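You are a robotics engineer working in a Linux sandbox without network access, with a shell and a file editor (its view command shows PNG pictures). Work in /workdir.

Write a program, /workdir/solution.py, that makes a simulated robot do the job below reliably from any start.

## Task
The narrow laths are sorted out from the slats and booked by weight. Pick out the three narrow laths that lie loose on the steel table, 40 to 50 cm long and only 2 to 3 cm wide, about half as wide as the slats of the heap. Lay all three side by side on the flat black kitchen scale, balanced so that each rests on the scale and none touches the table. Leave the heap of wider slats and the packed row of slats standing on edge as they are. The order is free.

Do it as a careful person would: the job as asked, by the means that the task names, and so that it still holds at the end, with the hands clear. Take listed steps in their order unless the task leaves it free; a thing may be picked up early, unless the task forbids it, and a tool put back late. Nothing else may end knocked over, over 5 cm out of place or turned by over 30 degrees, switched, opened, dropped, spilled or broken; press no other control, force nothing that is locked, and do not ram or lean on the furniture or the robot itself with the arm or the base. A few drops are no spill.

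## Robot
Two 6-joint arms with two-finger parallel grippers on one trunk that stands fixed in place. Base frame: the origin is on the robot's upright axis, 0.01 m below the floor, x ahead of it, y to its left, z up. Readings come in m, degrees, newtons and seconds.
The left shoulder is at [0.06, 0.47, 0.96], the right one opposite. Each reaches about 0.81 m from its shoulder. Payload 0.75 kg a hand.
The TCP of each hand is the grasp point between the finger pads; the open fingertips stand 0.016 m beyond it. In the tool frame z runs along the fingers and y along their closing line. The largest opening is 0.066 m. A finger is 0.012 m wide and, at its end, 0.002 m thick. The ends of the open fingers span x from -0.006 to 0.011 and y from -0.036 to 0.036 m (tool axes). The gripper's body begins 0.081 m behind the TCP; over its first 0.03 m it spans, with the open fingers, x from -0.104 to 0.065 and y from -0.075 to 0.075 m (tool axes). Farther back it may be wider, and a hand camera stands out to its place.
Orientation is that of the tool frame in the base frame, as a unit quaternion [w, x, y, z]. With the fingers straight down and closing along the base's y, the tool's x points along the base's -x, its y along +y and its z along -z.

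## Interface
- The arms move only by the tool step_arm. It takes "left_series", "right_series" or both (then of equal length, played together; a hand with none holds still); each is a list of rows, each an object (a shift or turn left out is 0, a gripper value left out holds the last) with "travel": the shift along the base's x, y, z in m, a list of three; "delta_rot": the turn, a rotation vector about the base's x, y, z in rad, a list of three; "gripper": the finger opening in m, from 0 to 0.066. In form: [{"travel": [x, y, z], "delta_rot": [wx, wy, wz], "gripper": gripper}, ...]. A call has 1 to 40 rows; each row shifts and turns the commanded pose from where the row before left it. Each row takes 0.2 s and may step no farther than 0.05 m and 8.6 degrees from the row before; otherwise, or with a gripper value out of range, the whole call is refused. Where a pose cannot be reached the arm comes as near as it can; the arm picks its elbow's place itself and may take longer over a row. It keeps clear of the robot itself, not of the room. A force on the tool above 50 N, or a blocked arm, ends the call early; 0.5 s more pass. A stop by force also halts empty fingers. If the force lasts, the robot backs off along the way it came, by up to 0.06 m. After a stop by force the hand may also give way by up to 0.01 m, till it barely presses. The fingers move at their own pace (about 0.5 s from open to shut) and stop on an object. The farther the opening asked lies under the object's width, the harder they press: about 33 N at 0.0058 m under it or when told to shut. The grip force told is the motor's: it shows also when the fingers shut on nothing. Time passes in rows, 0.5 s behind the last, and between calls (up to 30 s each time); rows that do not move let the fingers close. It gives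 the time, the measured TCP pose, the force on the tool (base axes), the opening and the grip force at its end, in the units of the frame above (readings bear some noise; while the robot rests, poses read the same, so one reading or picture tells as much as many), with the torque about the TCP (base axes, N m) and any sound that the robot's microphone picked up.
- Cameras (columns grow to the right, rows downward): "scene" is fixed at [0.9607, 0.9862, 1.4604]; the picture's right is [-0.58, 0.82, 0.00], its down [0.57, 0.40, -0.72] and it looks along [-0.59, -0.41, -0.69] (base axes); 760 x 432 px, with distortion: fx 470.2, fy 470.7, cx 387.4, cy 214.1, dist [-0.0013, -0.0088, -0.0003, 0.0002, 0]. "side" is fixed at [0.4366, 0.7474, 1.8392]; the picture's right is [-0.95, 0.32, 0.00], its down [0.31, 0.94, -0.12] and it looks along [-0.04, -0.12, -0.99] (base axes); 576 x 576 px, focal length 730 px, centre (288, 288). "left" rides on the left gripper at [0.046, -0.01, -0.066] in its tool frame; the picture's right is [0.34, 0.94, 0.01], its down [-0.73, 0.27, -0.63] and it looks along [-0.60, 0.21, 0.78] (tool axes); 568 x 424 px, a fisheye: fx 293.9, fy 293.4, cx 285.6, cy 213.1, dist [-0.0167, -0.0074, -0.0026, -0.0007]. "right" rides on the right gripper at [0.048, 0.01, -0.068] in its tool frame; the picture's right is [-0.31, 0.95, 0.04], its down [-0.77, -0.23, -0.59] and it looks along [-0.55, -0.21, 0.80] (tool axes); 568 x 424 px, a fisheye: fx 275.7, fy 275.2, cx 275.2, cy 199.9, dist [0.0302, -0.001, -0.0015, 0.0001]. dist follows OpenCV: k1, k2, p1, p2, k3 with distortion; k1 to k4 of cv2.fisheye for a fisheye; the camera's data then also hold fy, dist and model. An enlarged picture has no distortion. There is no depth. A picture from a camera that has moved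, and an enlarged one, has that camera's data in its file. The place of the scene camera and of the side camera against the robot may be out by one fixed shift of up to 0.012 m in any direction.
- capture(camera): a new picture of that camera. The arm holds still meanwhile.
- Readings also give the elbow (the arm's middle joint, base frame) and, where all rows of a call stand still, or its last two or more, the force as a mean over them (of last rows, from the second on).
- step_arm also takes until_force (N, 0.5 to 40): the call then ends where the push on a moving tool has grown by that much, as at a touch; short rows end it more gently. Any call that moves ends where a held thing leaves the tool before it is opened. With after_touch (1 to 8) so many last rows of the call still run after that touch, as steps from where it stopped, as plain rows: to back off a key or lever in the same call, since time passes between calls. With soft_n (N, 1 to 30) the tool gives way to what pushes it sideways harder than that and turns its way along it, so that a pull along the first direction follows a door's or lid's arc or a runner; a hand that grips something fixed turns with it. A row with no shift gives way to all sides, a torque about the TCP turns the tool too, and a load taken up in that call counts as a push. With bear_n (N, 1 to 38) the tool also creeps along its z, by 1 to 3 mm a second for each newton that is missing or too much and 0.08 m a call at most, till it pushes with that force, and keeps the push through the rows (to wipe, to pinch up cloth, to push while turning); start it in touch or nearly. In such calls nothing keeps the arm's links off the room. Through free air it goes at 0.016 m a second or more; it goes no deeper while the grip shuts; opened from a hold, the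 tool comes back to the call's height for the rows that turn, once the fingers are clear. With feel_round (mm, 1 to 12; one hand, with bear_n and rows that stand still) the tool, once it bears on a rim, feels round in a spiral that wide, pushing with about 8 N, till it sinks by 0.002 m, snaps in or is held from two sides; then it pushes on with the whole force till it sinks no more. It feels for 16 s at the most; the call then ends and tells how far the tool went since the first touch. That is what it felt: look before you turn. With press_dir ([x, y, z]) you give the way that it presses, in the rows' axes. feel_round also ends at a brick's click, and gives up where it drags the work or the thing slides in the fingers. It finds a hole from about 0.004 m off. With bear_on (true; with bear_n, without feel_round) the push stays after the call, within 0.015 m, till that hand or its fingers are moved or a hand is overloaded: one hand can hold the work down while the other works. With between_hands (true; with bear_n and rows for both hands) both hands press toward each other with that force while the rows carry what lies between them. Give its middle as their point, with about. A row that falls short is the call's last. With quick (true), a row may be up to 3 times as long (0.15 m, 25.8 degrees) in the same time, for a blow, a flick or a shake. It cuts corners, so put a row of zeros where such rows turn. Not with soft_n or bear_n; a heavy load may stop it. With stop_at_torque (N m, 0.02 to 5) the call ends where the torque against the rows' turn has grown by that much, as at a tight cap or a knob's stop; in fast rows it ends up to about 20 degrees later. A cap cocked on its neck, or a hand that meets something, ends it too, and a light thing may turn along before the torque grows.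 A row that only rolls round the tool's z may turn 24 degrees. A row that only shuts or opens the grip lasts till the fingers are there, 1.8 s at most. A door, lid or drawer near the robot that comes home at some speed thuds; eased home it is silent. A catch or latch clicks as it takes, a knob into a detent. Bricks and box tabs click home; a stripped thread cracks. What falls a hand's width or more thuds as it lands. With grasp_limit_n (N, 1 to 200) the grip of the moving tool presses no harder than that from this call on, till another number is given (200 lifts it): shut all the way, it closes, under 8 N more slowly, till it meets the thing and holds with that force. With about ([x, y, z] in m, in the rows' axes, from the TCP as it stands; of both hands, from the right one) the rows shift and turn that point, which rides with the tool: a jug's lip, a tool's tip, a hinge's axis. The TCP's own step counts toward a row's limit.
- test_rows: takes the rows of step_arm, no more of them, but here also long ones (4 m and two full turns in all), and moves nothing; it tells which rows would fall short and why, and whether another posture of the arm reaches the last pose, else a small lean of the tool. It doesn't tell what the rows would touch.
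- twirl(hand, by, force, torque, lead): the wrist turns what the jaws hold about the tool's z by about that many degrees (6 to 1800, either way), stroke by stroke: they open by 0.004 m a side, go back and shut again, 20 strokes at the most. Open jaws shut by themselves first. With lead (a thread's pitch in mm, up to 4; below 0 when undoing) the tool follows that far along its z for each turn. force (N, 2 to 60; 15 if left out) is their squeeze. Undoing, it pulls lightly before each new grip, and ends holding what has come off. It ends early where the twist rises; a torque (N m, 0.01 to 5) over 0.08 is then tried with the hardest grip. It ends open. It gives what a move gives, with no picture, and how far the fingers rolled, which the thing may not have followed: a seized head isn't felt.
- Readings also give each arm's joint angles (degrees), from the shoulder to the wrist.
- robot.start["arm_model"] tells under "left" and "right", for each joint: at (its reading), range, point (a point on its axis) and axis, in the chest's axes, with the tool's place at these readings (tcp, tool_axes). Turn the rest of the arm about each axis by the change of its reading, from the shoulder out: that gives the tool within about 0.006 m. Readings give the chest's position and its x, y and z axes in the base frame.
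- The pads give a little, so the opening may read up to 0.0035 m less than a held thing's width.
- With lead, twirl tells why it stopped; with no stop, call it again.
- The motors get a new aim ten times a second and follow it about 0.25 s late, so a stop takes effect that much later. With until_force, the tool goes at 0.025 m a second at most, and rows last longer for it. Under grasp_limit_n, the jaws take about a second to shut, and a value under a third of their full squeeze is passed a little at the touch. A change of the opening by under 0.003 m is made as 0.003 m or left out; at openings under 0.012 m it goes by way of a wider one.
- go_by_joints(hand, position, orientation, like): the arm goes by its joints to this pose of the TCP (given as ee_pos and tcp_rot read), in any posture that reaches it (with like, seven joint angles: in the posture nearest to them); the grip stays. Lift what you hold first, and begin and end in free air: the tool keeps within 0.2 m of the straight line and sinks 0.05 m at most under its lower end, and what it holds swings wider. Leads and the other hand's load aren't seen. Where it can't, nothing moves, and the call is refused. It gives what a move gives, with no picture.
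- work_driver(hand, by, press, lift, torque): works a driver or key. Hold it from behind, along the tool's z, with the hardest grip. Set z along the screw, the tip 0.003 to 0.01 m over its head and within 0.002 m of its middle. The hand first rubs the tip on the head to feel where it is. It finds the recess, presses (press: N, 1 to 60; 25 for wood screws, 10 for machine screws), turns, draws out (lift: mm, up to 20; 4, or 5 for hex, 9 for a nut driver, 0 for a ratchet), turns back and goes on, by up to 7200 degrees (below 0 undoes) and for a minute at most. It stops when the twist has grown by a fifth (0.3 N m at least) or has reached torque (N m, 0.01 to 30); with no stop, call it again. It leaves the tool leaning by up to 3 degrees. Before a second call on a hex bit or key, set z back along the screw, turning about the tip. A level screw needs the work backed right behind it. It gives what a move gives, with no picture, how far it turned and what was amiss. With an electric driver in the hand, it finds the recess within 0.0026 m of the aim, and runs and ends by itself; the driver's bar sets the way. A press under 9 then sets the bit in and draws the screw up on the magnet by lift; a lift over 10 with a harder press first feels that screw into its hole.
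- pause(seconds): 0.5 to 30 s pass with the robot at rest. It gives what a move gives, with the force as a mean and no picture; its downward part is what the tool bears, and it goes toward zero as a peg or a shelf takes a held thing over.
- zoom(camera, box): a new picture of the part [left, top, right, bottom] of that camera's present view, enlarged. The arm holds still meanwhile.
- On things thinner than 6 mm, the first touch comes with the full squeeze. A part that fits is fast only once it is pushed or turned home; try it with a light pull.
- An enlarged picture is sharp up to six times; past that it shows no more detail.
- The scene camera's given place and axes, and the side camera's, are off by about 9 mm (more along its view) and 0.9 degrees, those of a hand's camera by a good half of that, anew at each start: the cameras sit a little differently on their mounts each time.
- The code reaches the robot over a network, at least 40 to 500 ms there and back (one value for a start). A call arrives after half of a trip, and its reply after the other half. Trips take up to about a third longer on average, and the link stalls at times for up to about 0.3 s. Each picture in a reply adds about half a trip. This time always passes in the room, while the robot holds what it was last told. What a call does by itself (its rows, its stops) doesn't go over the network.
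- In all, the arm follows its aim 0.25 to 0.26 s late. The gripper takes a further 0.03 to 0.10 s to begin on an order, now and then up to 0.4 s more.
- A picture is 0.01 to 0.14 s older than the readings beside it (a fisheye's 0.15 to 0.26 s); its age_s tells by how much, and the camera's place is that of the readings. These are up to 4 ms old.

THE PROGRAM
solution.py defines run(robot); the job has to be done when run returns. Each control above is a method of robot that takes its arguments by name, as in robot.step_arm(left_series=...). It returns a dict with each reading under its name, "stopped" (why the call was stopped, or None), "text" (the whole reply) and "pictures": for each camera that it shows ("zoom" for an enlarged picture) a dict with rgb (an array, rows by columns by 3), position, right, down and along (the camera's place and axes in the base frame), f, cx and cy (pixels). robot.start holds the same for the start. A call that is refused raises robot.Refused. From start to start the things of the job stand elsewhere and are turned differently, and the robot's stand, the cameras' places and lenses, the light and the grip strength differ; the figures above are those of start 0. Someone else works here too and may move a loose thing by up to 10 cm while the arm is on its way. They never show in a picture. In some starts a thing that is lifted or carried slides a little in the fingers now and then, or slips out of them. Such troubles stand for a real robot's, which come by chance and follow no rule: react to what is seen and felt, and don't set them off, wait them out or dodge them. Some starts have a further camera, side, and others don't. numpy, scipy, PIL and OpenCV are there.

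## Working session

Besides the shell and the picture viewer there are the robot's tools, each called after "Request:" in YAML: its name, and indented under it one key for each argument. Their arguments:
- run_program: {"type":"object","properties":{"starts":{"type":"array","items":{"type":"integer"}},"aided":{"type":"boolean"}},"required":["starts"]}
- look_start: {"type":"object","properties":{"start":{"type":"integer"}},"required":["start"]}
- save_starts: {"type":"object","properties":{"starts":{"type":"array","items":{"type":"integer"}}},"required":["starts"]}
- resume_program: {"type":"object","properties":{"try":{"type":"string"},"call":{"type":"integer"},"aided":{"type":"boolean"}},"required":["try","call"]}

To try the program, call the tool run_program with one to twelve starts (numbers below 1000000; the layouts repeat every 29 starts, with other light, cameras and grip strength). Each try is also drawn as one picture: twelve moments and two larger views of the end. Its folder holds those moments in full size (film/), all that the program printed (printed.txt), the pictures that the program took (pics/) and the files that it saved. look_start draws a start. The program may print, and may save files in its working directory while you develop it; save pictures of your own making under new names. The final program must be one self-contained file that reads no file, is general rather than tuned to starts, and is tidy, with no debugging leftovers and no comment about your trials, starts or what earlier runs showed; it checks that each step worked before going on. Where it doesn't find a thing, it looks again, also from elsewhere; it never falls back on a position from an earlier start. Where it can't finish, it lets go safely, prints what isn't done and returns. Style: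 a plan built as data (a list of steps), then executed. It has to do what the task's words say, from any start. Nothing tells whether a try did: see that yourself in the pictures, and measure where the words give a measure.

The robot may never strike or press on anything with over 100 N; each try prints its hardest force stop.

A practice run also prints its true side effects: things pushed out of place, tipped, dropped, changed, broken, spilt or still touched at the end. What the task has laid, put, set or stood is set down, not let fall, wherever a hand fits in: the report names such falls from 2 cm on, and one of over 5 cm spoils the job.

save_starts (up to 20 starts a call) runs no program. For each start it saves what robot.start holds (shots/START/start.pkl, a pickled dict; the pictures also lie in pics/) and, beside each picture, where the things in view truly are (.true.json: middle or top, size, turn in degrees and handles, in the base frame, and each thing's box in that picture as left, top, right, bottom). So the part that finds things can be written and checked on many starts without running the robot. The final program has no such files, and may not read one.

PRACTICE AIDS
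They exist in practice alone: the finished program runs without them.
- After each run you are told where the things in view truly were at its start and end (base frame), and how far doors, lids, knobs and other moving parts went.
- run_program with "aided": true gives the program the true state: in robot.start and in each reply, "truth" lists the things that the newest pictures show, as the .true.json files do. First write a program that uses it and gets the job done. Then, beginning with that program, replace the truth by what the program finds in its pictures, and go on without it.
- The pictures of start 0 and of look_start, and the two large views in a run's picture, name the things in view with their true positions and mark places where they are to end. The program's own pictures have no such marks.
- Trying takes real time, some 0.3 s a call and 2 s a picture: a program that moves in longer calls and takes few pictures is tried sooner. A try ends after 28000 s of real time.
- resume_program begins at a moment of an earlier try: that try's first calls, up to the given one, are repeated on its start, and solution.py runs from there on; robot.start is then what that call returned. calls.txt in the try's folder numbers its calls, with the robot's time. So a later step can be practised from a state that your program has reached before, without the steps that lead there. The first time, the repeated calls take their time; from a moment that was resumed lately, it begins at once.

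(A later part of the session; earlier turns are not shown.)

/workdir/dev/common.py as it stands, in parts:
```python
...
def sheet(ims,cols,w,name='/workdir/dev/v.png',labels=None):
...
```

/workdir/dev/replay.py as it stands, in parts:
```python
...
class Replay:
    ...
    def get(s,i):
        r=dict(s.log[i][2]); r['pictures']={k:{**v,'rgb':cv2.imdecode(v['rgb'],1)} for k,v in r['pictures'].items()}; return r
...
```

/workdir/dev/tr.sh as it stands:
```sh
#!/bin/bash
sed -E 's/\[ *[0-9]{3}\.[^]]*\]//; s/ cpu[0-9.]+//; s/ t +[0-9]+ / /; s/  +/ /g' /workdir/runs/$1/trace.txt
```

Request:
run_program:
  starts: [76,77,78,79,80,81,82,83]

```text
start 76: the program ran to its end; ended at 314 s after 301 calls; force stops 0; side effects: none; picture: runs/012_start76/film.png
truly, at the start (base frame, m): narrow lath middle [0.556, 0.248, 0.796], turned 21.0 degrees; kitchen scale middle [0.599, 0.099, 0.794], turned -82.0 degrees; narrow lath middle [0.572, -0.04, 0.796], turned 3.0 degrees; narrow lath middle [0.556, -0.1, 0.794], turned 3.0 degrees; short wooden slat middle [0.362, 0.749, 0.912], turned 16.0 degrees; short wide slat middle [0.382, 0.697, 0.899], turned 16.0 degrees; stacked slat middle [0.447, 0.709, 0.863], turned 3.0 degrees; stacked slat middle [0.452, 0.729, 0.863], turned 3.0 degrees; stacked slat middle [0.437, 0.825, 0.863], turned 3.0 degrees; stacked slat middle [0.452, 0.806, 0.863], turned 3.0 degrees; stacked slat middle [0.46, 0.787, 0.863], turned 3.0 degrees; stacked slat middle [0.471, 0.749, 0.863], turned 3.0 degrees; stacked slat middle [0.473, 0.769, 0.863], turned 3.0 degrees; stacked slat middle [0.448, 0.845, 0.863], turned 3.0 degrees; stacked slat middle [0.461, 0.651, 0.863], turned 3.0 degrees; stacked slat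 middle [0.445, 0.864, 0.863], turned 3.0 degrees
truly, at the end (base frame, m): narrow lath middle [0.586, 0.159, 0.814], turned 6.0 degrees; kitchen scale middle [0.603, 0.095, 0.794], turned -84.0 degrees; narrow lath middle [0.597, 0.119, 0.814], turned 6.0 degrees; narrow lath middle [0.594, 0.076, 0.812], turned 6.0 degrees; stacked slat middle [0.442, 0.413, 0.863], turned 3.0 degrees; stacked slat middle [0.452, 0.454, 0.864], turned 3.0 degrees; stacked slat middle [0.46, 0.474, 0.864], turned 3.0 degrees; stacked slat middle [0.457, 0.513, 0.864], turned 3.0 degrees; stacked slat middle [0.461, 0.494, 0.864], turned 3.0 degrees; stacked slat middle [0.468, 0.435, 0.863], turned 3.0 degrees; stacked slat middle [0.462, 0.394, 0.864], turned 3.0 degrees; stacked slat middle [0.459, 0.375, 0.864], turned 3.0 degrees; short wide slat middle [0.382, 0.697, 0.899], turned 16.0 degrees; stacked slat middle [0.48, 0.553, 0.863], turned 3.0 degrees; stacked slat middle [0.476, 0.573, 0.863], turned 3.0 degrees; stacked slat middle [0.493, 0.534, 0.863], turned 3.0 degrees
truly, parts that move: kitchen scale tare button slides from 0 (shut) to 2 (open) mm: -0 at the start, -0 to -0 on the way, -0 at the end
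Setback at hover: the place is no longer free
The three laths lie side by side on the scale.

start 77: the program ran to its end; ended at 171 s after 161 calls; force stops 0; side effects: none; picture: runs/012_start77/film.png
truly, at the start (base frame, m): narrow lath middle [0.65, -0.359, 0.8], turned -51.0 degrees; kitchen scale middle [0.573, -0.486, 0.798], turned -127.0 degrees; narrow lath middle [0.484, -0.574, 0.801], turned -44.0 degrees; narrow lath middle [0.414, -0.608, 0.798], turned 141.0 degrees; wood crumb middle [0.457, -0.33, 0.791], turned -129.0 degrees; kitchen scale tare button middle [0.471, -0.479, 0.808], slid to -0.0 (shut 0.0, open 0.002); stacked slat middle [0.674, -0.138, 0.867], turned -38.0 degrees; stacked slat middle [0.661, -0.178, 0.869], turned -38.0 degrees; stacked slat middle [0.676, -0.166, 0.868], turned -38.0 degrees; stacked slat middle [0.707, -0.114, 0.868], turned -38.0 degrees; stacked slat middle [0.668, -0.208, 0.867], turned -38.0 degrees; stacked slat middle [0.707, -0.139, 0.868], turned -38.0 degrees; stacked slat middle [0.687, -0.149, 0.815], turned -38.0 degrees; stacked slat middle [0.727, -0.104, 0.868], turned -38.0 degrees; wood splinter middle [0.552, -0.339, 0.791], turned -115.0 degrees; stacked slat middle [0.67, -0.21, 0.815], turned -38.0 degrees
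truly, at the end (base frame, m): narrow lath middle [0.617, -0.43, 0.818], turned -39.0 degrees; kitchen scale middle [0.573, -0.486, 0.798], turned -127.0 degrees; narrow lath middle [0.547, -0.419, 0.819], turned -41.0 degrees; narrow lath middle [0.515, -0.464, 0.816], turned 143.0 degrees; kitchen scale tare button middle [0.471, -0.479, 0.808], slid to -0.0 (shut 0.0, open 0.002); wood crumb middle [0.457, -0.33, 0.791], turned -129.0 degrees
truly, parts that move: kitchen scale tare button slides from 0 (shut) to 2 (open) mm: -0 at the start, -0 to -0 on the way, -0 at the end
Setback at hover: the place is no longer free
The three laths lie side by side on the scale.

start 78: the program ran to its end; ended at 224 s after 196 calls; force stops 0; side effects: none; picture: runs/012_start78/film.png
truly, at the start (base frame, m): narrow lath middle [0.575, 0.25, 0.798], turned -9.0 degrees; kitchen scale middle [0.611, 0.083, 0.796], turned -83.0 degrees; narrow lath middle [0.597, -0.038, 0.798], turned 5.0 degrees; narrow lath middle [0.579, -0.101, 0.796], turned 5.0 degrees; stacked slat middle [0.466, 0.37, 0.866], turned 5.0 degrees; stacked slat middle [0.492, 0.353, 0.865], turned 5.0 degrees; stacked slat middle [0.469, 0.39, 0.866], turned 5.0 degrees; wood crumb middle [0.465, 0.112, 0.789], turned -63.0 degrees; stacked slat middle [0.448, 0.408, 0.865], turned 5.0 degrees; stacked slat middle [0.495, 0.353, 0.813], turned 5.0 degrees; stacked slat middle [0.473, 0.43, 0.865], turned 5.0 degrees; wood crumb middle [0.491, 0.015, 0.789], turned -48.0 degrees; stacked slat middle [0.5, 0.373, 0.813], turned 5.0 degrees; stacked slat middle [0.456, 0.449, 0.866], turned 5.0 degrees; kitchen scale tare button middle [0.533, 0.017, 0.806], slid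 to -0.0 (shut 0.0, open 0.002); stacked slat middle [0.487, 0.391, 0.813], turned 5.0 degrees
truly, at the end (base frame, m): narrow lath middle [0.592, 0.146, 0.816], turned 7.0 degrees; kitchen scale middle [0.611, 0.083, 0.796], turned -83.0 degrees; narrow lath middle [0.609, 0.105, 0.816], turned 7.0 degrees; narrow lath middle [0.551, 0.06, 0.814], turned 8.0 degrees; stacked slat middle [0.456, 0.449, 0.866], turned 5.0 degrees; stacked slat middle [0.448, 0.408, 0.865], turned 5.0 degrees; stacked slat middle [0.46, 0.508, 0.866], turned 5.0 degrees; stacked slat middle [0.465, 0.469, 0.866], turned 5.0 degrees; stacked slat middle [0.465, 0.489, 0.866], turned 5.0 degrees; stacked slat middle [0.473, 0.43, 0.865], turned 5.0 degrees; stacked slat middle [0.469, 0.39, 0.866], turned 5.0 degrees; short wide slat middle [0.378, 0.69, 0.901], turned 18.0 degrees; stacked slat middle [0.466, 0.37, 0.866], turned 5.0 degrees; stacked slat middle [0.481, 0.549, 0.865], turned 5.0 degrees; stacked slat middle [0.477, 0.569, 0.865], turned 5.0 degrees; stacked slat middle [0.495, 0.53, 0.865], turned 5.0 degrees
truly, parts that move: kitchen scale tare button slides from 0 (shut) to 2 (open) mm: -0 at the start, -0 to -0 on the way, -0 at the end
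The three laths lie side by side on the scale.

start 79: the program ran to its end; ended at 188 s after 161 calls; force stops 0; side effects: none; picture: runs/012_start79/film.png
truly, at the start (base frame, m): narrow lath middle [0.596, 0.196, 0.794], turned 8.0 degrees; kitchen scale middle [0.617, 0.06, 0.792], turned -78.0 degrees; narrow lath middle [0.559, -0.087, 0.794], turned 0.0 degrees; narrow lath middle [0.565, -0.138, 0.792], turned 0.0 degrees; short wooden slat middle [0.419, 0.721, 0.91], turned 12.0 degrees; short wide slat middle [0.436, 0.668, 0.897], turned 12.0 degrees; stacked slat middle [0.503, 0.677, 0.861], turned 0.0 degrees; stacked slat middle [0.498, 0.793, 0.861], turned 0.0 degrees; stacked slat middle [0.509, 0.696, 0.861], turned 0.0 degrees; stacked slat middle [0.512, 0.773, 0.861], turned 0.0 degrees; stacked slat middle [0.519, 0.754, 0.861], turned 0.0 degrees; stacked slat middle [0.529, 0.715, 0.861], turned 0.0 degrees; stacked slat middle [0.511, 0.812, 0.861], turned 0.0 degrees; stacked slat middle [0.531, 0.735, 0.861], turned 0.0 degrees; stacked slat middle [0.509, 0.832, 0.861], turned 0.0 degrees; stacked slat middle [0.513, 0.618, 0.861], turned 0.0 degrees
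truly, at the end (base frame, m): narrow lath middle [0.584, 0.118, 0.812], turned 12.0 degrees; kitchen scale middle [0.617, 0.06, 0.792], turned -78.0 degrees; narrow lath middle [0.554, 0.073, 0.812], turned 12.0 degrees; narrow lath middle [0.563, 0.03, 0.81], turned 12.0 degrees; short wide slat middle [0.436, 0.668, 0.897], turned 12.0 degrees; stacked slat middle [0.492, 0.421, 0.861], turned 0.0 degrees; stacked slat middle [0.501, 0.48, 0.862], turned 0.0 degrees; stacked slat middle [0.48, 0.382, 0.861], turned 0.0 degrees; stacked slat middle [0.504, 0.461, 0.862], turned 0.0 degrees; stacked slat middle [0.502, 0.441, 0.862], turned 0.0 degrees; stacked slat middle [0.508, 0.402, 0.861], turned 0.0 degrees; short wooden slat middle [0.419, 0.721, 0.91], turned 12.0 degrees; stacked slat middle [0.499, 0.361, 0.861], turned 0.0 degrees; stacked slat middle [0.526, 0.519, 0.861], turned 0.0 degrees; stacked slat middle [0.495, 0.342, 0.862], turned 0.0 degrees; stacked slat middle [0.523, 0.539, 0.861], turned 0.0 degrees
truly, parts that move: kitchen scale tare button slides from 0 (shut) to 2 (open) mm: -0 at the start, -0 to -0 on the way, -0 at the end
The three laths lie side by side on the scale.

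start 80: the program ran to its end; ended at 253 s after 240 calls; force stops 0; side effects: none; picture: runs/012_start80/film.png
truly, at the start (base frame, m): narrow lath middle [0.574, 0.177, 0.791], turned 0.0 degrees; kitchen scale middle [0.619, 0.031, 0.789], turned -100.0 degrees; narrow lath middle [0.586, -0.102, 0.791], turned 0.0 degrees; narrow lath middle [0.569, -0.164, 0.789], turned 1.0 degrees; short wooden slat middle [0.397, 0.69, 0.907], turned 14.0 degrees; short wide slat middle [0.415, 0.638, 0.894], turned 14.0 degrees; stacked slat middle [0.474, 0.764, 0.858], turned 1.0 degrees; stacked slat middle [0.488, 0.745, 0.858], turned 1.0 degrees; stacked slat middle [0.487, 0.667, 0.858], turned 1.0 degrees; stacked slat middle [0.481, 0.648, 0.858], turned 1.0 degrees; stacked slat middle [0.496, 0.726, 0.858], turned 1.0 degrees; stacked slat middle [0.485, 0.784, 0.858], turned 1.0 degrees; stacked slat middle [0.506, 0.688, 0.858], turned 1.0 degrees; stacked slat middle [0.508, 0.707, 0.858], turned 1.0 degrees; stacked slat middle [0.483, 0.803, 0.858], turned 1.0 degrees; stacked slat middle [0.513, 0.63, 0.858], turned 1.0 degrees
truly, at the end (base frame, m): narrow lath middle [0.622, 0.1, 0.809], turned -12.0 degrees; kitchen scale middle [0.619, 0.032, 0.789], turned -101.0 degrees; narrow lath middle [0.594, 0.058, 0.816], turned -19.0 degrees; narrow lath middle [0.555, 0.024, 0.807], turned -12.0 degrees; short wide slat middle [0.415, 0.638, 0.894], turned 14.0 degrees; short wooden slat middle [0.397, 0.69, 0.907], turned 14.0 degrees; stacked slat middle [0.486, 0.452, 0.859], turned 1.0 degrees; stacked slat middle [0.49, 0.433, 0.859], turned 1.0 degrees; stacked slat middle [0.479, 0.393, 0.858], turned 1.0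 degrees; stacked slat middle [0.489, 0.413, 0.859], turned 1.0 degrees; stacked slat middle [0.469, 0.353, 0.858], turned 1.0 degrees; stacked slat middle [0.491, 0.551, 0.858], turned 1.0 degrees; stacked slat middle [0.51, 0.491, 0.858], turned 1.0 degrees; stacked slat middle [0.507, 0.511, 0.858], turned 1.0 degrees; stacked slat middle [0.495, 0.373, 0.858], turned 1.0 degrees; stacked slat middle [0.496, 0.571, 0.858], turned 1.0 degrees
truly, parts that move: kitchen scale tare button slides from 0 (shut) to 2 (open) mm: -0 at the start, -0 to -0 on the way, -0 at the end
The three laths lie side by side on the scale.

start 81: the program ran to its end; ended at 227 s after 199 calls; force stops 0; side effects: none; picture: runs/012_start81/film.png
truly, at the start (base frame, m): narrow lath middle [0.577, 0.305, 0.785], turned 17.0 degrees; kitchen scale middle [0.599, 0.148, 0.783], turned -81.0 degrees; narrow lath middle [0.569, 0.012, 0.785], turned -3.0 degrees; narrow lath middle [0.54, -0.043, 0.783], turned 0.0 degrees; short wooden slat middle [0.394, 0.815, 0.901], turned 12.0 degrees; short wide slat middle [0.411, 0.763, 0.888], turned 12.0 degrees; stacked slat middle [0.477, 0.771, 0.852], turned 0.0 degrees; stacked slat middle [0.483, 0.79, 0.852], turned 0.0 degrees; stacked slat middle [0.487, 0.713, 0.852], turned 0.0 degrees; stacked slat middle [0.49, 0.693, 0.852], turned 0.0 degrees; stacked slat middle [0.483, 0.673, 0.852], turned 0.0 degrees; stacked slat middle [0.504, 0.732, 0.852], turned 0.0 degrees; stacked slat middle [0.508, 0.752, 0.852], turned 0.0 degrees; stacked slat middle [0.503, 0.81, 0.852], turned 0.0 degrees; stacked slat middle [0.473, 0.887, 0.852], turned 0.0 degrees; stacked slat middle [0.494, 0.848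, 0.852], turned 0.0 degrees
truly, at the end (base frame, m): narrow lath middle [0.578, 0.214, 0.803], turned 8.0 degrees; kitchen scale middle [0.599, 0.148, 0.783], turned -82.0 degrees; narrow lath middle [0.595, 0.177, 0.803], turned 7.0 degrees; narrow lath middle [0.581, 0.129, 0.801], turned 9.0 degrees; stacked slat middle [0.455, 0.476, 0.852], turned 0.0 degrees; stacked slat middle [0.47, 0.437, 0.853], turned 0.0 degrees; stacked slat middle [0.467, 0.516, 0.853], turned 0.0 degrees; stacked slat middle [0.474, 0.456, 0.853], turned 0.0 degrees; stacked slat middle [0.482, 0.496, 0.852], turned 0.0 degrees; stacked slat middle [0.477, 0.536, 0.853], turned 0.0 degrees; stacked slat middle [0.479, 0.555, 0.853], turned 0.0 degrees; stacked slat middle [0.494, 0.417, 0.852], turned 0.0 degrees; stacked slat middle [0.476, 0.575, 0.853], turned 0.0 degrees; stacked slat middle [0.501, 0.614, 0.852], turned 0.0 degrees; stacked slat middle [0.513, 0.594, 0.852], turned 0.0 degrees; stacked slat middle [0.473, 0.476, 0.8], turned 0.0 degrees
truly, parts that move: kitchen scale tare button slides from 0 (shut) to 2 (open) mm: -0 at the start, -0 to -0 on the way, -0 at the end
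The three laths lie side by side on the scale.

start 82: the program ran to its end; ended at 357 s after 239 calls; force stops 0; side effects: none; picture: runs/012_start82/film.png
truly, at the start (base frame, m): narrow lath middle [0.586, 0.266, 0.797], turned 20.0 degrees; kitchen scale middle [0.599, 0.125, 0.795], turned -76.0 degrees; narrow lath middle [0.591, -0.029, 0.798], turned 4.0 degrees; narrow lath middle [0.562, -0.078, 0.795], turned 2.0 degrees; stacked slat middle [0.47, 0.398, 0.866], turned 2.0 degrees; stacked slat middle [0.495, 0.38, 0.864], turned 2.0 degrees; stacked slat middle [0.473, 0.417, 0.865], turned 2.0 degrees; stacked slat middle [0.454, 0.437, 0.864], turned 2.0 degrees; stacked slat middle [0.498, 0.38, 0.812], turned 2.0 degrees; stacked slat middle [0.48, 0.458, 0.865], turned 2.0 degrees; wood crumb middle [0.415, 0.139, 0.788], turned -118.0 degrees; stacked slat middle [0.464, 0.477, 0.865], turned 2.0 degrees; stacked slat middle [0.492, 0.418, 0.812], turned 2.0 degrees; wood splinter middle [0.532, 0.201, 0.788], turned -68.0 degrees; stacked slat middle [0.471, 0.437, 0.812], turned 2.0 degrees; stacked slat middle [0.473, 0.497, 0.865], turned 2.0 degrees
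truly, at the end (base frame, m): narrow lath middle [0.563, 0.192, 0.815], turned 15.0 degrees; kitchen scale middle [0.599, 0.125, 0.795], turned -76.0 degrees; narrow lath middle [0.592, 0.155, 0.816], turned 13.0 degrees; narrow lath middle [0.604, 0.108, 0.813], turned 14.0 degrees; stacked slat middle [0.454, 0.437, 0.864], turned 2.0 degrees; stacked slat middle [0.464, 0.477, 0.865], turned 2.0 degrees; stacked slat middle [0.473, 0.497, 0.865], turned 2.0 degrees; stacked slat middle [0.474, 0.517, 0.865], turned 2.0 degrees; stacked slat middle [0.48, 0.458, 0.865], turned 2.0 degrees; stacked slat middle [0.473, 0.417, 0.865], turned 2.0 degrees; stacked slat middle [0.47, 0.536, 0.865], turned 2.0 degrees; stacked slat middle [0.47, 0.398, 0.866], turned 2.0 degrees; stacked slat middle [0.495, 0.38, 0.864], turned 2.0 degrees; stacked slat middle [0.493, 0.576, 0.865], turned 2.0 degrees; stacked slat middle [0.506, 0.557, 0.864], turned 2.0 degrees; stacked slat middle [0.489, 0.596, 0.864], turned 2.0 degrees
truly, parts that move: kitchen scale tare button slides from 0 (shut) to 2 (open) mm: -0 at the start, -0 to -0 on the way, -0 at the end
The three laths lie side by side on the scale.

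start 83: the program ran to its end; ended at 171 s after 154 calls; force stops 0; side effects: none; picture: runs/012_start83/film.png
truly, at the start (base frame, m): narrow lath middle [0.563, 0.402, 0.793], turned -5.0 degrees; kitchen scale middle [0.583, 0.245, 0.79], turned -102.0 degrees; narrow lath middle [0.547, 0.115, 0.792], turned -2.0 degrees; narrow lath middle [0.508, 0.059, 0.79], turned -6.0 degrees; wood crumb middle [0.42, 0.247, 0.783], turned -70.0 degrees; wood splinter middle [0.479, 0.349, 0.783], turned -77.0 degrees; wood crumb middle [0.443, 0.253, 0.783], turned -108.0 degrees; stacked slat middle [0.483, 0.543, 0.86], turned -6.0 degrees; stacked slat middle [0.505, 0.521, 0.859], turned -6.0 degrees; kitchen scale tare button middle [0.488, 0.21, 0.8], slid to -0.0 (shut 0.0, open 0.002); wood crumb middle [0.523, 0.166, 0.783], turned -118.0 degrees; stacked slat middle [0.489, 0.562, 0.86], turned -6.0 degrees; wooden slat middle [0.563, -0.126, 0.801], turned 13.0 degrees; stacked slat middle [0.472, 0.583, 0.859], turned -6.0 degrees; stacked slat middle [0.507, 0.521, 0.807], turned -6.0 degrees; stacked slat middle [0.516, 0.54, 0.807], turned -6.0 degrees
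truly, at the end (base frame, m): narrow lath middle [0.58, 0.314, 0.81], turned -12.0 degrees; kitchen scale middle [0.583, 0.245, 0.79], turned -102.0 degrees; narrow lath middle [0.561, 0.277, 0.81], turned -13.0 degrees; narrow lath middle [0.523, 0.242, 0.808], turned -13.0 degrees; stacked slat middle [0.483, 0.543, 0.86], turned -6.0 degrees; stacked slat middle [0.472, 0.583, 0.859], turned -6.0 degrees; stacked slat middle [0.489, 0.562, 0.86], turned -6.0 degrees; stacked slat middle [0.505, 0.521, 0.859], turned -6.0 degrees; stacked slat middle [0.501, 0.601, 0.859], turned -6.0 degrees; stacked slat middle [0.487, 0.622, 0.86], turned -6.0 degrees; stacked slat middle [0.499, 0.641, 0.86], turned -6.0 degrees; stacked slat middle [0.503, 0.66, 0.86], turned -6.0 degrees; stacked slat middle [0.507, 0.521, 0.807], turned -6.0 degrees; stacked slat middle [0.489, 0.582, 0.807], turned -6.0 degrees; stacked slat middle [0.507, 0.56, 0.807], turned -6.0 degrees; stacked slat middle [0.516, 0.54, 0.807], turned -6.0 degrees
truly, parts that move: kitchen scale tare button slides from 0 (shut) to 2 (open) mm: -0 at the start, -0 to -0 on the way, -0 at the end
The three laths lie side by side on the scale.
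```

```bash
cd /workdir/dev && bash tr.sh 012_start80 | cut -c1-190; bash tr.sh 012_start77 | cut -c1-190
```

```text
survey # 17 F21
 A ( -69 135 1 10.2) p-0.1 r 0.0 
 B ( -9 -136 0 10.0) p-0.0 r 0.0 
 C ( -15 -200 0 11.6) p-0.0 r-0.0 
 PLAN A left d0.04 p25 r 0 ( -10 66 18 0.0)
 PLAN B right d0.07 p15 r 0 (-109 -136 0 3.0)
 PLAN B left d0.05 p35 r -7 ( -30 26 18 0.0)
 PLAN C right d0.05 p 5 r 0 ( -95 -140 0 -2.4)
 PLAN C left d0.05 p35 r -7 ( -60 -16 18 0.0)
hover # 23 F 9 l r0.495 z 95 w66.0 A ( -69 135 1 10.2) p-0.1 r 0.0 
straddle # 31 F27 l r0.483 z 18 w43.4 A ( -69 135 1 10.2) p-0.1 r 0.0 
grip # 32 F17 l r0.483 z 18 w21.2 A ( -69 135 1 10.2) p-0.1 r 0.0 
lift # 38 F16 l r0.487 z 53 w21.2 A ( -67 137 35 10.8) p 0.1 r 0.0 
carry # 45 F27 l r0.556 z 52 w21.2 A ( -12 67 34 0.2) p 0.1 r 1.3 
lower # 48 F24 l r0.554 z 37 w21.2 A ( -12 67 34 0.2) p 0.1 r 1.3 
release # 56 F19 l r0.569 z119 w66.0 A ( -10 64 19 -0.2) p-0.1 r-0.0 
hover # 64 F21 r r0.557 z 98 w66.0 B ( -9 -136 0 10.0) p-0.0 r 0.1 
straddle # 71 F 8 r r0.546 z 22 w52.0 B ( -9 -136 0 10.0) p-0.0 r 0.2 
grip # 72 F 9 r r0.546 z 22 w27.3 B ( -9 -136 0 10.0) p-0.0 r 0.2 
lift # 78 F10 r r0.550 z 40 w27.3 B ( -9 -136 17 10.2) p 0.4 r 0.2 
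carry # 85 F25 r r0.507 z 47 w27.3 B (-110 -134 25 3.5) p-0.1 r 0.6 
lower # 89 F19 r r0.506 z 23 w27.3 B (-110 -134 25 3.5) p-0.1 r 0.6 
release # 97 F10 r r0.520 z105 w66.0 B (-108 -137 0 2.8) p-0.0 r 0.0 
hover #105 F23 l r0.569 z 97 w66.0 B (-108 -137 0 2.8) p-0.0 r 0.0 
straddle #112 F17 l r0.574 z 28 w52.0 B (-108 -137 0 2.8) p-0.0 r 0.0 
grip #113 F10 l r0.574 z 26 w28.9 B (-108 -137 0 2.8) p-0.0 r 0.0 
lift #119 F36 l r0.576 z 66 w28.1 B (-108 -139 38 1.1) p 3.6 r-4.9 
carry #128 F30 l r0.503 z 66 w28.0 B ( -29 28 42 -0.0) p-0.0 r-6.6 
lower #132 F19 l r0.500 z 47 w28.0 B ( -29 28 42 -0.0) p-0.0 r-6.6 
release #140 F10 l r0.512 z125 w66.0 B ( -30 23 18 -0.8) p-0.1 r 0.0 
hover #148 F22 r r0.549 z 84 w66.0 C ( -16 -201 0 11.5) p-0.0 r-0.1 
straddle #156 F15 r r0.537 z 18 w51.0 C ( -16 -201 0 11.5) p-0.0 r-0.1 
grip #157 F 4 r r0.537 z 18 w27.3 C ( -16 -201 0 11.5) p-0.0 r-0.1 
lift #163 F10 r r0.540 z 36 w27.3 C ( -15 -201 18 10.9) p 0.0 r-0.2 
carry #172 F23 r r0.548 z 40 w27.3 C ( -94 -138 22 -2.5) p-0.1 r 1.0 
lower #174 F18 r r0.547 z 18 w27.3 C ( -94 -138 22 -2.5) p-0.1 r 1.0 
release #182 F11 r r0.559 z100 w66.0 C ( -93 -141 0 -2.2) p-0.0 r-0.0 
hover #190 F25 l r0.571 z 89 w66.0 C ( -93 -141 0 -2.1) p-0.0 r 0.0 
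straddle #198 F29 l r0.578 z 23 w51.8 C ( -93 -141 0 -2.1) p-0.0 r 0.0 
grip #199 F 5 l r0.578 z 23 w28.4 C ( -93 -141 0 -2.1) p-0.0 r 0.0 
lift #205 F17 l r0.580 z 61 w28.4 C ( -92 -140 39 -1.9) p-0.3 r-3.3 
carry #215 F31 l r0.510 z 66 w28.3 C ( -59 -18 44 -0.6) p-0.0 r-7.4 
lower #218 F12 l r0.507 z 42 w28.4 C ( -59 -18 44 -0.6) p-0.0 r-7.4 
release #226 F 9 l r0.516 z120 w66.0 C ( -62 -18 18 -2.0) p-0.0 r-0.0 
survey #240 F18
 A ( -10 67 19 -1.6) p-0.1 r-0.2 
 B ( -31 25 18 -4.8) p-0.1 r 0.0 
 C ( -62 -20 18 -1.6) p-0.0 r-0.0 
The three laths lie side by side on the scale.
survey # 13 F24
 C ( -55 -194 0 -2.4) p-0.0 r-0.0 
 A ( -13 148 0 -14.2) p-0.1 r 0.1 
 B ( -19 -125 0 -7.4) p-0.0 r-0.0 
 PLAN A right d0.02 p20 r 2 ( 0 65 18 0.0)
 PLAN B right d0.00 p 0 r 0 ( -60 26 18 0.0)
hover # 19 F23 r r0.566 z 87 w66.0 A ( -13 147 1 -14.2) p-0.1 r 0.1 
straddle # 27 F18 r r0.555 z 18 w45.4 A ( -13 147 1 -14.2) p-0.1 r 0.1 
grip # 28 F17 r r0.556 z 19 w21.5 A ( -13 147 1 -14.2) p-0.1 r 0.1 
lift # 34 F10 r r0.559 z 53 w21.5 A ( -14 146 34 -14.2) p-0.0 r 1.7 
carry # 41 F26 r r0.490 z 60 w21.5 A ( 2 66 42 -0.5) p 0.6 r 2.4 
lower # 43 F 8 r r0.481 z 38 w21.5 A ( 2 66 42 -0.5) p 0.6 r 2.4 
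release # 51 F 9 r r0.498 z116 w66.0 A ( 2 64 18 0.2) p-0.1 r-0.0 
hover # 58 F19 r r0.453 z 98 w66.0 B ( -19 -125 -0 -7.4) p 0.0 r-0.0 
straddle # 65 F 6 r r0.439 z 17 w46.0 B ( -19 -125 -0 -7.4) p 0.0 r-0.0 
grip # 66 F 8 r r0.439 z 17 w27.5 B ( -19 -125 -0 -7.4) p 0.0 r-0.0 
lift # 71 F10 r r0.444 z 53 w27.5 B ( -19 -125 36 -7.3) p-0.0 r 0.9 
carry # 81 F17 r r0.492 z 51 w27.5 B ( -59 26 33 -0.5) p 0.5 r 2.0 
lower # 83 F17 r r0.491 z 36 w27.5 B ( -59 26 33 -0.5) p 0.5 r 2.0 
release # 91 F13 r r0.511 z118 w65.5 B ( -61 24 18 0.2) p-0.1 r-0.0 
survey #101 F15
 C ( -54 -193 -1 -2.3) p 0.1 r 0.0 
 A ( 2 71 19 -2.8) p 0.0 r-0.2 
 B ( -55 24 18 0.3) p-0.0 r 0.0 
 PLAN C right d0.05 p 5 r 0 ( -60 -16 17 0.0)
 PLAN A right d0.01 p 5 r 0 ( -10 66 17 0.0)
hover #107 F 6 r r0.341 z 95 w65.5 C ( -54 -193 -1 -2.3) p 0.1 r 0.0 
straddle #115 F 8 r r0.321 z 17 w51.5 C ( -54 -193 -1 -2.4) p 0.1 r 0.0 
grip #116 F12 r r0.322 z 17 w27.4 C ( -54 -193 -1 -2.4) p 0.1 r 0.0 
lift #121 F12 r r0.330 z 55 w27.4 C ( -53 -193 38 -2.6) p-0.0 r 0.3 
carry #134 F15 r r0.414 z 52 w27.4 C ( -60 -17 33 -0.4) p 1.1 r-0.1 
lower #136 F14 r r0.407 z 34 w27.5 C ( -60 -17 33 -0.4) p 1.1 r-0.1 
release #144 F10 r r0.426 z109 w66.0 C ( -59 -18 18 -0.1) p 0.1 r 0.0 
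hover #151 F22 r r0.561 z116 w66.0 A ( 2 71 19 -2.8) p 0.0 r-0.3 
Setback at hover: the place is no longer free
recover #151 F 0 r r0.561 z116 w66.0 A ( 2 71 19 -2.8) p 0.0 r-0.3 
survey #161 F15
 C ( -59 -18 18 -0.0) p 0.1 r-0.0 
 A ( 2 71 19 -2.7) p 0.0 r-0.3 
 B ( -54 37 18 -4.3) p-0.0 r 0.0 
The three laths lie side by side on the scale.
```

View /workdir/runs/012_start80/film.png

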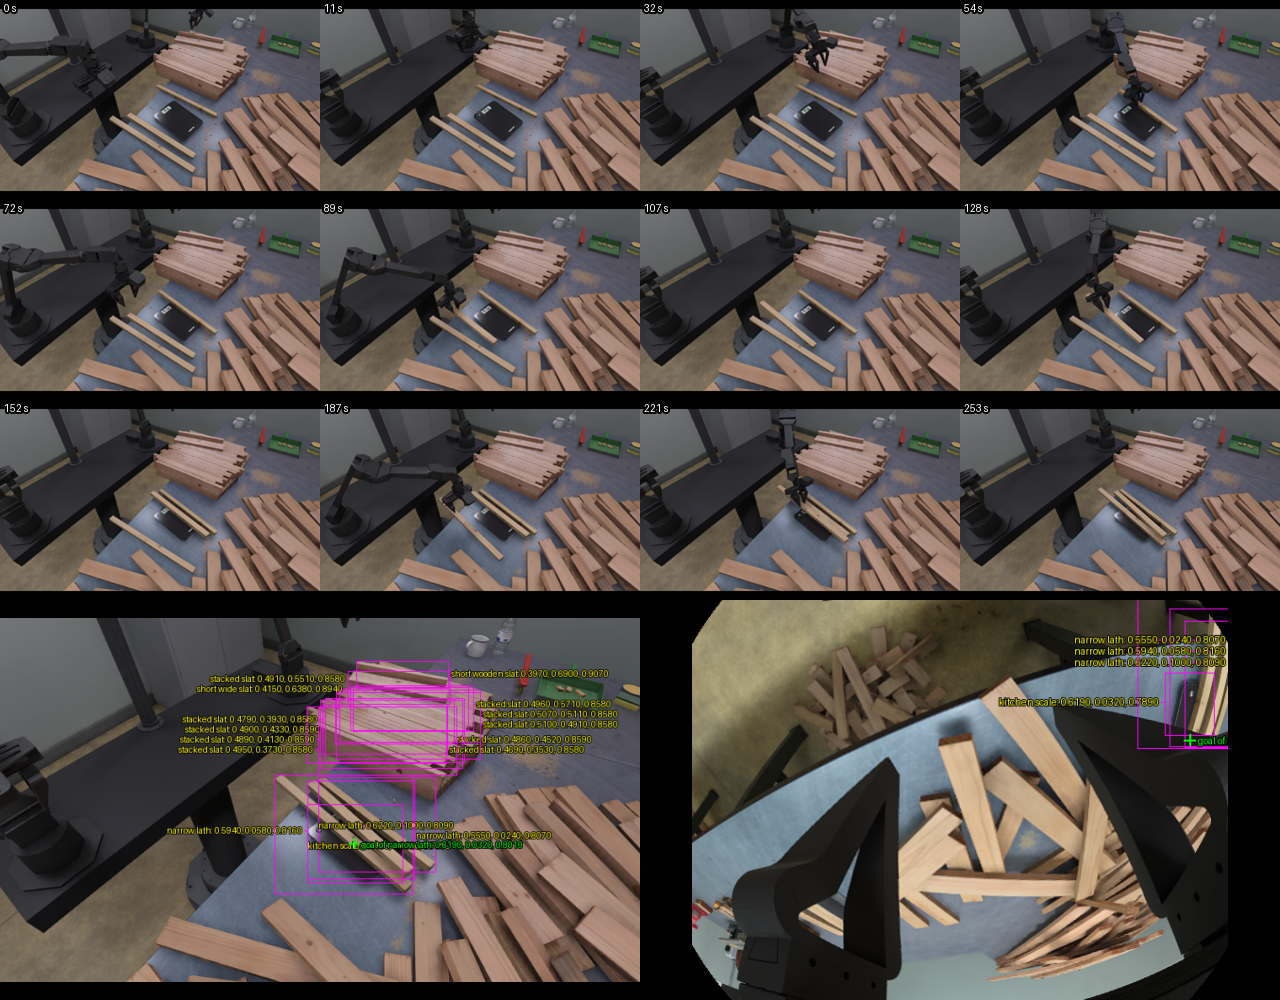

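```bash
cd /workdir/dev && cat t35.py; cat replay.py | head -40; sed -n 205,242p /workdir/runs/012_start80/calls.txt | cut -c1-140
```

```text
from replay import *
rb=Replay(sys.argv[1]); Z=[i for i,c in enumerate(rb.log) if c[0]=='zoom' and c[1]['camera']=='scene']
W=[min(Z,key=lambda z:abs(z-int(w))) for w in sys.argv[2].split(',')]
sheet([rb.get(i)['pictures']['zoom']['rgb'] for i in W],2,800,labels=[str(w) for w in W])
from lib import *
import lib
G=lib.__dict__; G['NO_SIDE']=lambda st: False
exec(compile(open('/workdir/dev/debug.py').read(),'/workdir/dev/debug.py','exec'),G); G['REPLAY']=True
class End(BaseException): pass
class Replay:
    class Refused(Exception): pass
    def __init__(s,run):
        s.log,plans=pickle.load(open(glob.glob(f'/workdir/runs/{run}/rec.pkl')[0],'rb')); G['PLANS'][:]=plans
        s.i=0; s.last=s.start=s.get(0)
    def get(s,i):
        r=dict(s.log[i][2]); r['pictures']={k:{**v,'rgb':cv2.imdecode(v['rgb'],1)} for k,v in r['pictures'].items()}; return r
    def step_arm(s,**k):
        if s.i+1<len(s.log) and s.log[s.i+1][0]=='step_arm':
            only=lambda k:not any('travel' in r for r in list(k.values())[0])
            if only(k):
                j=s.i+1
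                while j<len(s.log) and s.log[j][0]=='step_arm' and not only(s.log[j][1]): j+=1
                if j<len(s.log) and s.log[j][0]=='step_arm': s.i=j; s.last=s.get(j)
            elif not only(s.log[s.i+1][1]): s.i+=1; s.last=s.get(s.i)
        return s.last
    def seek(s,name,cam=None):
        s.i+=1
        while s.i<len(s.log) and (s.log[s.i][0]!=name or s.log[s.i][1].get('camera')!=cam): s.i+=1
        if s.i>=len(s.log): raise End()
        return s.get(s.i)
    def pause(s,**k): s.last=s.seek('pause'); return s.last
    def capture(s,camera):
        if camera in HANDS: return s.seek('capture',camera)
        return s.get(min((i for i,c in enumerate(s.log) if c[0]=='capture' and c[1]['camera']==camera),key=lambda i:abs(i-s.i))) 
    def zoom(s,camera,box): return s.seek('zoom',camera)
SHOTS=[];GROUNDS=[]
_upd=Bench.update
def play(run,want=lambda i:False):
    rb=Replay(run)
    def upd(self,views,*a,**k):
        old=list(self.laths); r=_upd(self,views,*a,**k)
        if want(rb.i): SHOTS.extend((f'{run[-6:]} #{rb.i}',draw(v,self.things+([] if k else [l for l in old if l not in self.laths]))) for v in views)
        return r
    Bench.update=upd
205 212.2 s zoom
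206 213.8 s step_arm
207 214.9 s step_arm
208 216.1 s step_arm
209 217.3 s step_arm
210 218.4 s step_arm
211 219.6 s step_arm
212 220.6 s pause
213 220.7 s capture
214 220.8 s zoom
215 220.9 s zoom
216 222.6 s step_arm
217 224.0 s step_arm
218 225.1 s step_arm
219 227.1 s step_arm
220 228.9 s step_arm
221 230.5 s step_arm
222 231.6 s step_arm
223 232.7 s pause
224 232.7 s capture
225 232.9 s zoom
226 233.0 s zoom
227 234.8 s step_arm
228 237.2 s step_arm
229 238.2 s pause
230 238.3 s capture
231 240.1 s step_arm
232 241.1 s pause
233 241.2 s capture
234 244.4 s step_arm
235 247.8 s step_arm
236 248.8 s pause
237 248.9 s capture
238 252.3 s step_arm
239 252.3 s zoom
240 252.4 s zoom
```

```bash
cd /workdir/dev && cat > t36.py <<'E'
from replay import *
rb=Replay(sys.argv[1]); W=[int(w) for w in sys.argv[2].split(',')]
sheet([list(rb.get(i)['pictures'].values())[0]['rgb'] for i in W],3,620,labels=[str(w) for w in W])
E
python t36.py 012_start80 213,214,215,224,225,226,230,239,240
```

```text
(no output)
```

View /workdir/dev/v.png

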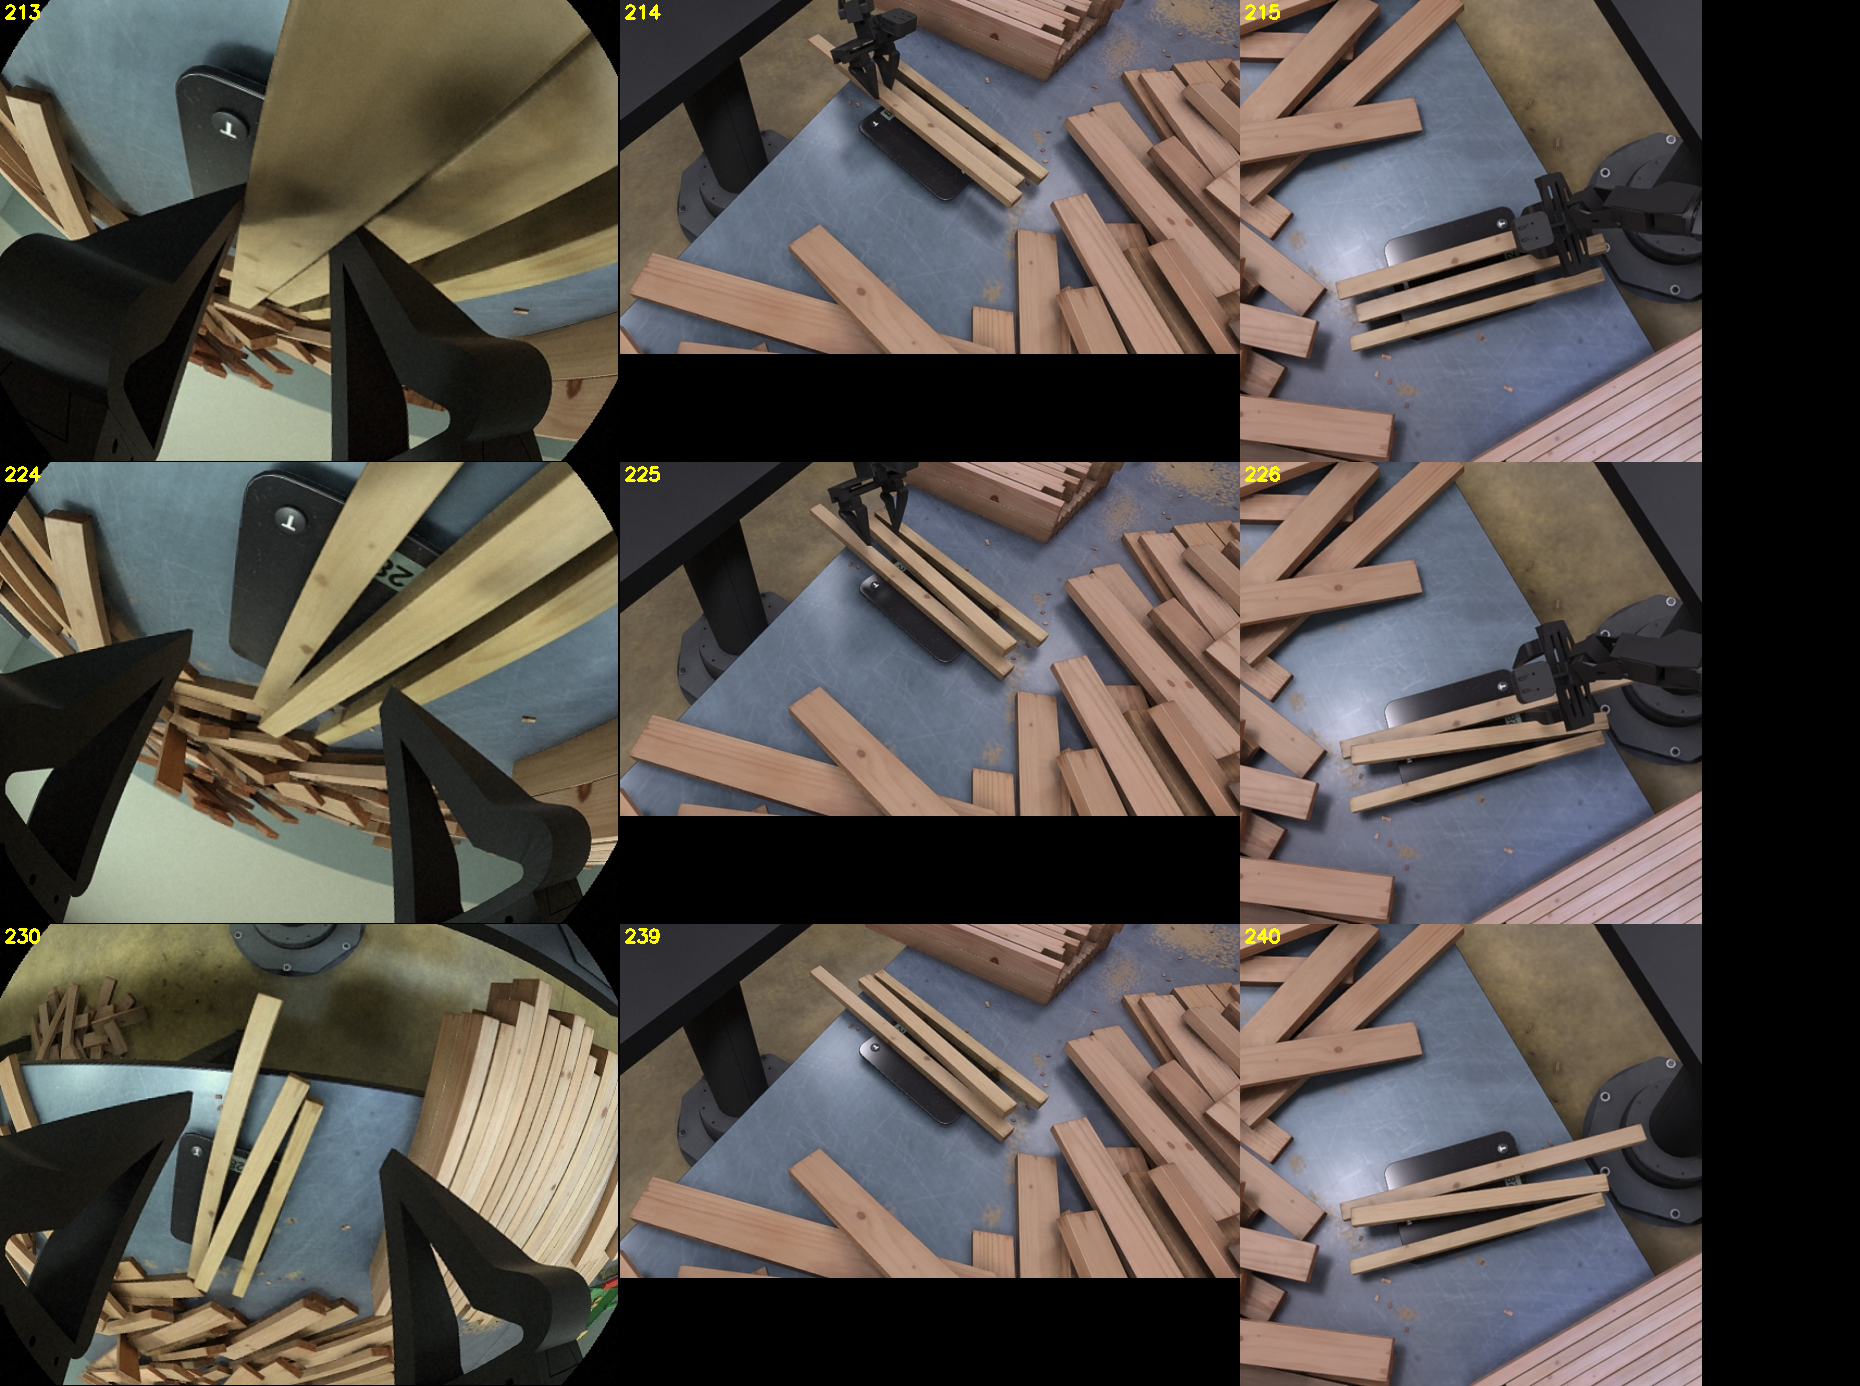

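```bash
cd /workdir/dev && sed -n '79,92p;131,145p' /workdir/runs/012_start77/calls.txt | tr '\n' ';'; python t36.py 012_start77 80,81,90,91,133,134,143,144,161; bash tr.sh 012_start76 | cut -c1-100 | grep -v -E '^(hover|straddle|grip|lift|lower)'
```

```text
79 86.4 s capture;80 86.6 s zoom;81 86.8 s zoom;82 88.4 s step_arm;83 89.7 s step_arm;84 90.7 s step_arm;85 92.5 s step_arm;86 94.0 s step_arm;87 95.2 s step_arm;88 96.5 s pause;89 96.6 s capture;90 96.8 s zoom;91 97.1 s zoom;92 99.0 s step_arm;131 141.7 s pause;132 141.8 s capture;133 142.0 s zoom;134 142.2 s zoom;135 143.9 s step_arm;136 145.0 s step_arm;137 146.2 s step_arm;138 148.1 s step_arm;139 149.5 s step_arm;140 150.8 s step_arm;141 151.9 s pause;142 152.0 s capture;143 152.5 s zoom;144 152.7 s zoom;145 154.7 s step_arm;survey # 18 F21
 B ( -47 -136 0 -5.5) p-0.0 r 0.0 
 C ( -73 -194 -0 -5.2) p 0.0 r-0.0 
 A ( -22 155 0 12.6) p 0.1 r 0.0 
 PLAN B right d0.09 p20 r 0 (-147 -121 0 -5.5)
 PLAN B left d0.05 p35 r -5 ( 0 26 18 0.0)
 PLAN C right d0.05 p10 r 2 (-133 -134 0 -19.2)
 PLAN C left d0.04 p35 r -2 ( -10 -17 18 0.0)
 PLAN A left d0.03 p15 r 0 ( -10 66 18 0.0)
carry # 47 F28 r r0.495 z 42 w27.2 B (-150 -120 24 -5.4) p-0.6 r 0.7 
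release # 58 F 9 r r0.507 z103 w66.0 B (-148 -120 -0 -5.4) p 0.1 r-0.0 
carry # 90 F27 l r0.506 z 62 w28.0 B ( 2 30 40 -0.5) p 0.1 r-4.9 
release #101 F 9 l r0.518 z123 w66.0 B ( -1 23 19 -0.7) p 0.0 r 0.0 
carry #132 F27 r r0.549 z 41 w27.2 C (-136 -134 21 -20.6) p 1.4 r 2.9 
release #143 F25 r r0.561 z107 w66.0 C (-133 -133 -0 -18.8) p-0.0 r-0.0 
carry #177 F26 l r0.558 z 58 w27.2 C ( -9 -15 35 0.3) p 4.7 r-2.1 
release #188 F24 l r0.560 z125 w66.0 C ( -11 -19 18 -0.5) p 0.0 r 0.0 
Setback at hover: the place is no longer free
recover #195 F 0 l r0.499 z106 w66.0 A ( -22 155 0 12.5) p 0.0 r 0.1 
survey #209 F19
 B ( 0 29 19 -2.7) p-0.0 r 0.2 
 C ( -10 -20 18 -0.5) p 0.0 r-0.0 
 A ( -22 155 0 12.6) p 0.0 r 0.1 
 PLAN B left d0.03 p25 r -2 ( -10 26 17 0.0)
 PLAN A left d0.02 p15 r 0 ( -20 66 17 0.0)
 SCALE MOVED ( 10 -4 0 -1.9)
carry #235 F19 l r0.558 z 57 w28.0 B ( -10 24 40 -0.3) p-0.3 r-1.4 
release #247 F23 l r0.565 z120 w65.8 B ( -12 25 18 -0.4) p 0.0 r 0.0 
carry #276 F26 l r0.566 z 52 w21.0 A ( -17 66 33 0.1) p 0.4 r 0.9 
release #287 F30 l r0.575 z127 w66.0 A ( -19 65 18 -0.1) p-0.1 r-0.0 
survey #301 F23
 B ( -4 24 18 0.0) p 0.0 r 0.1 
 C ( -12 -19 18 -0.4) p-0.0 r-0.0 
 A ( -11 65 18 0.2) p-0.0 r-0.0 
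The three laths lie side by side on the scale.
```

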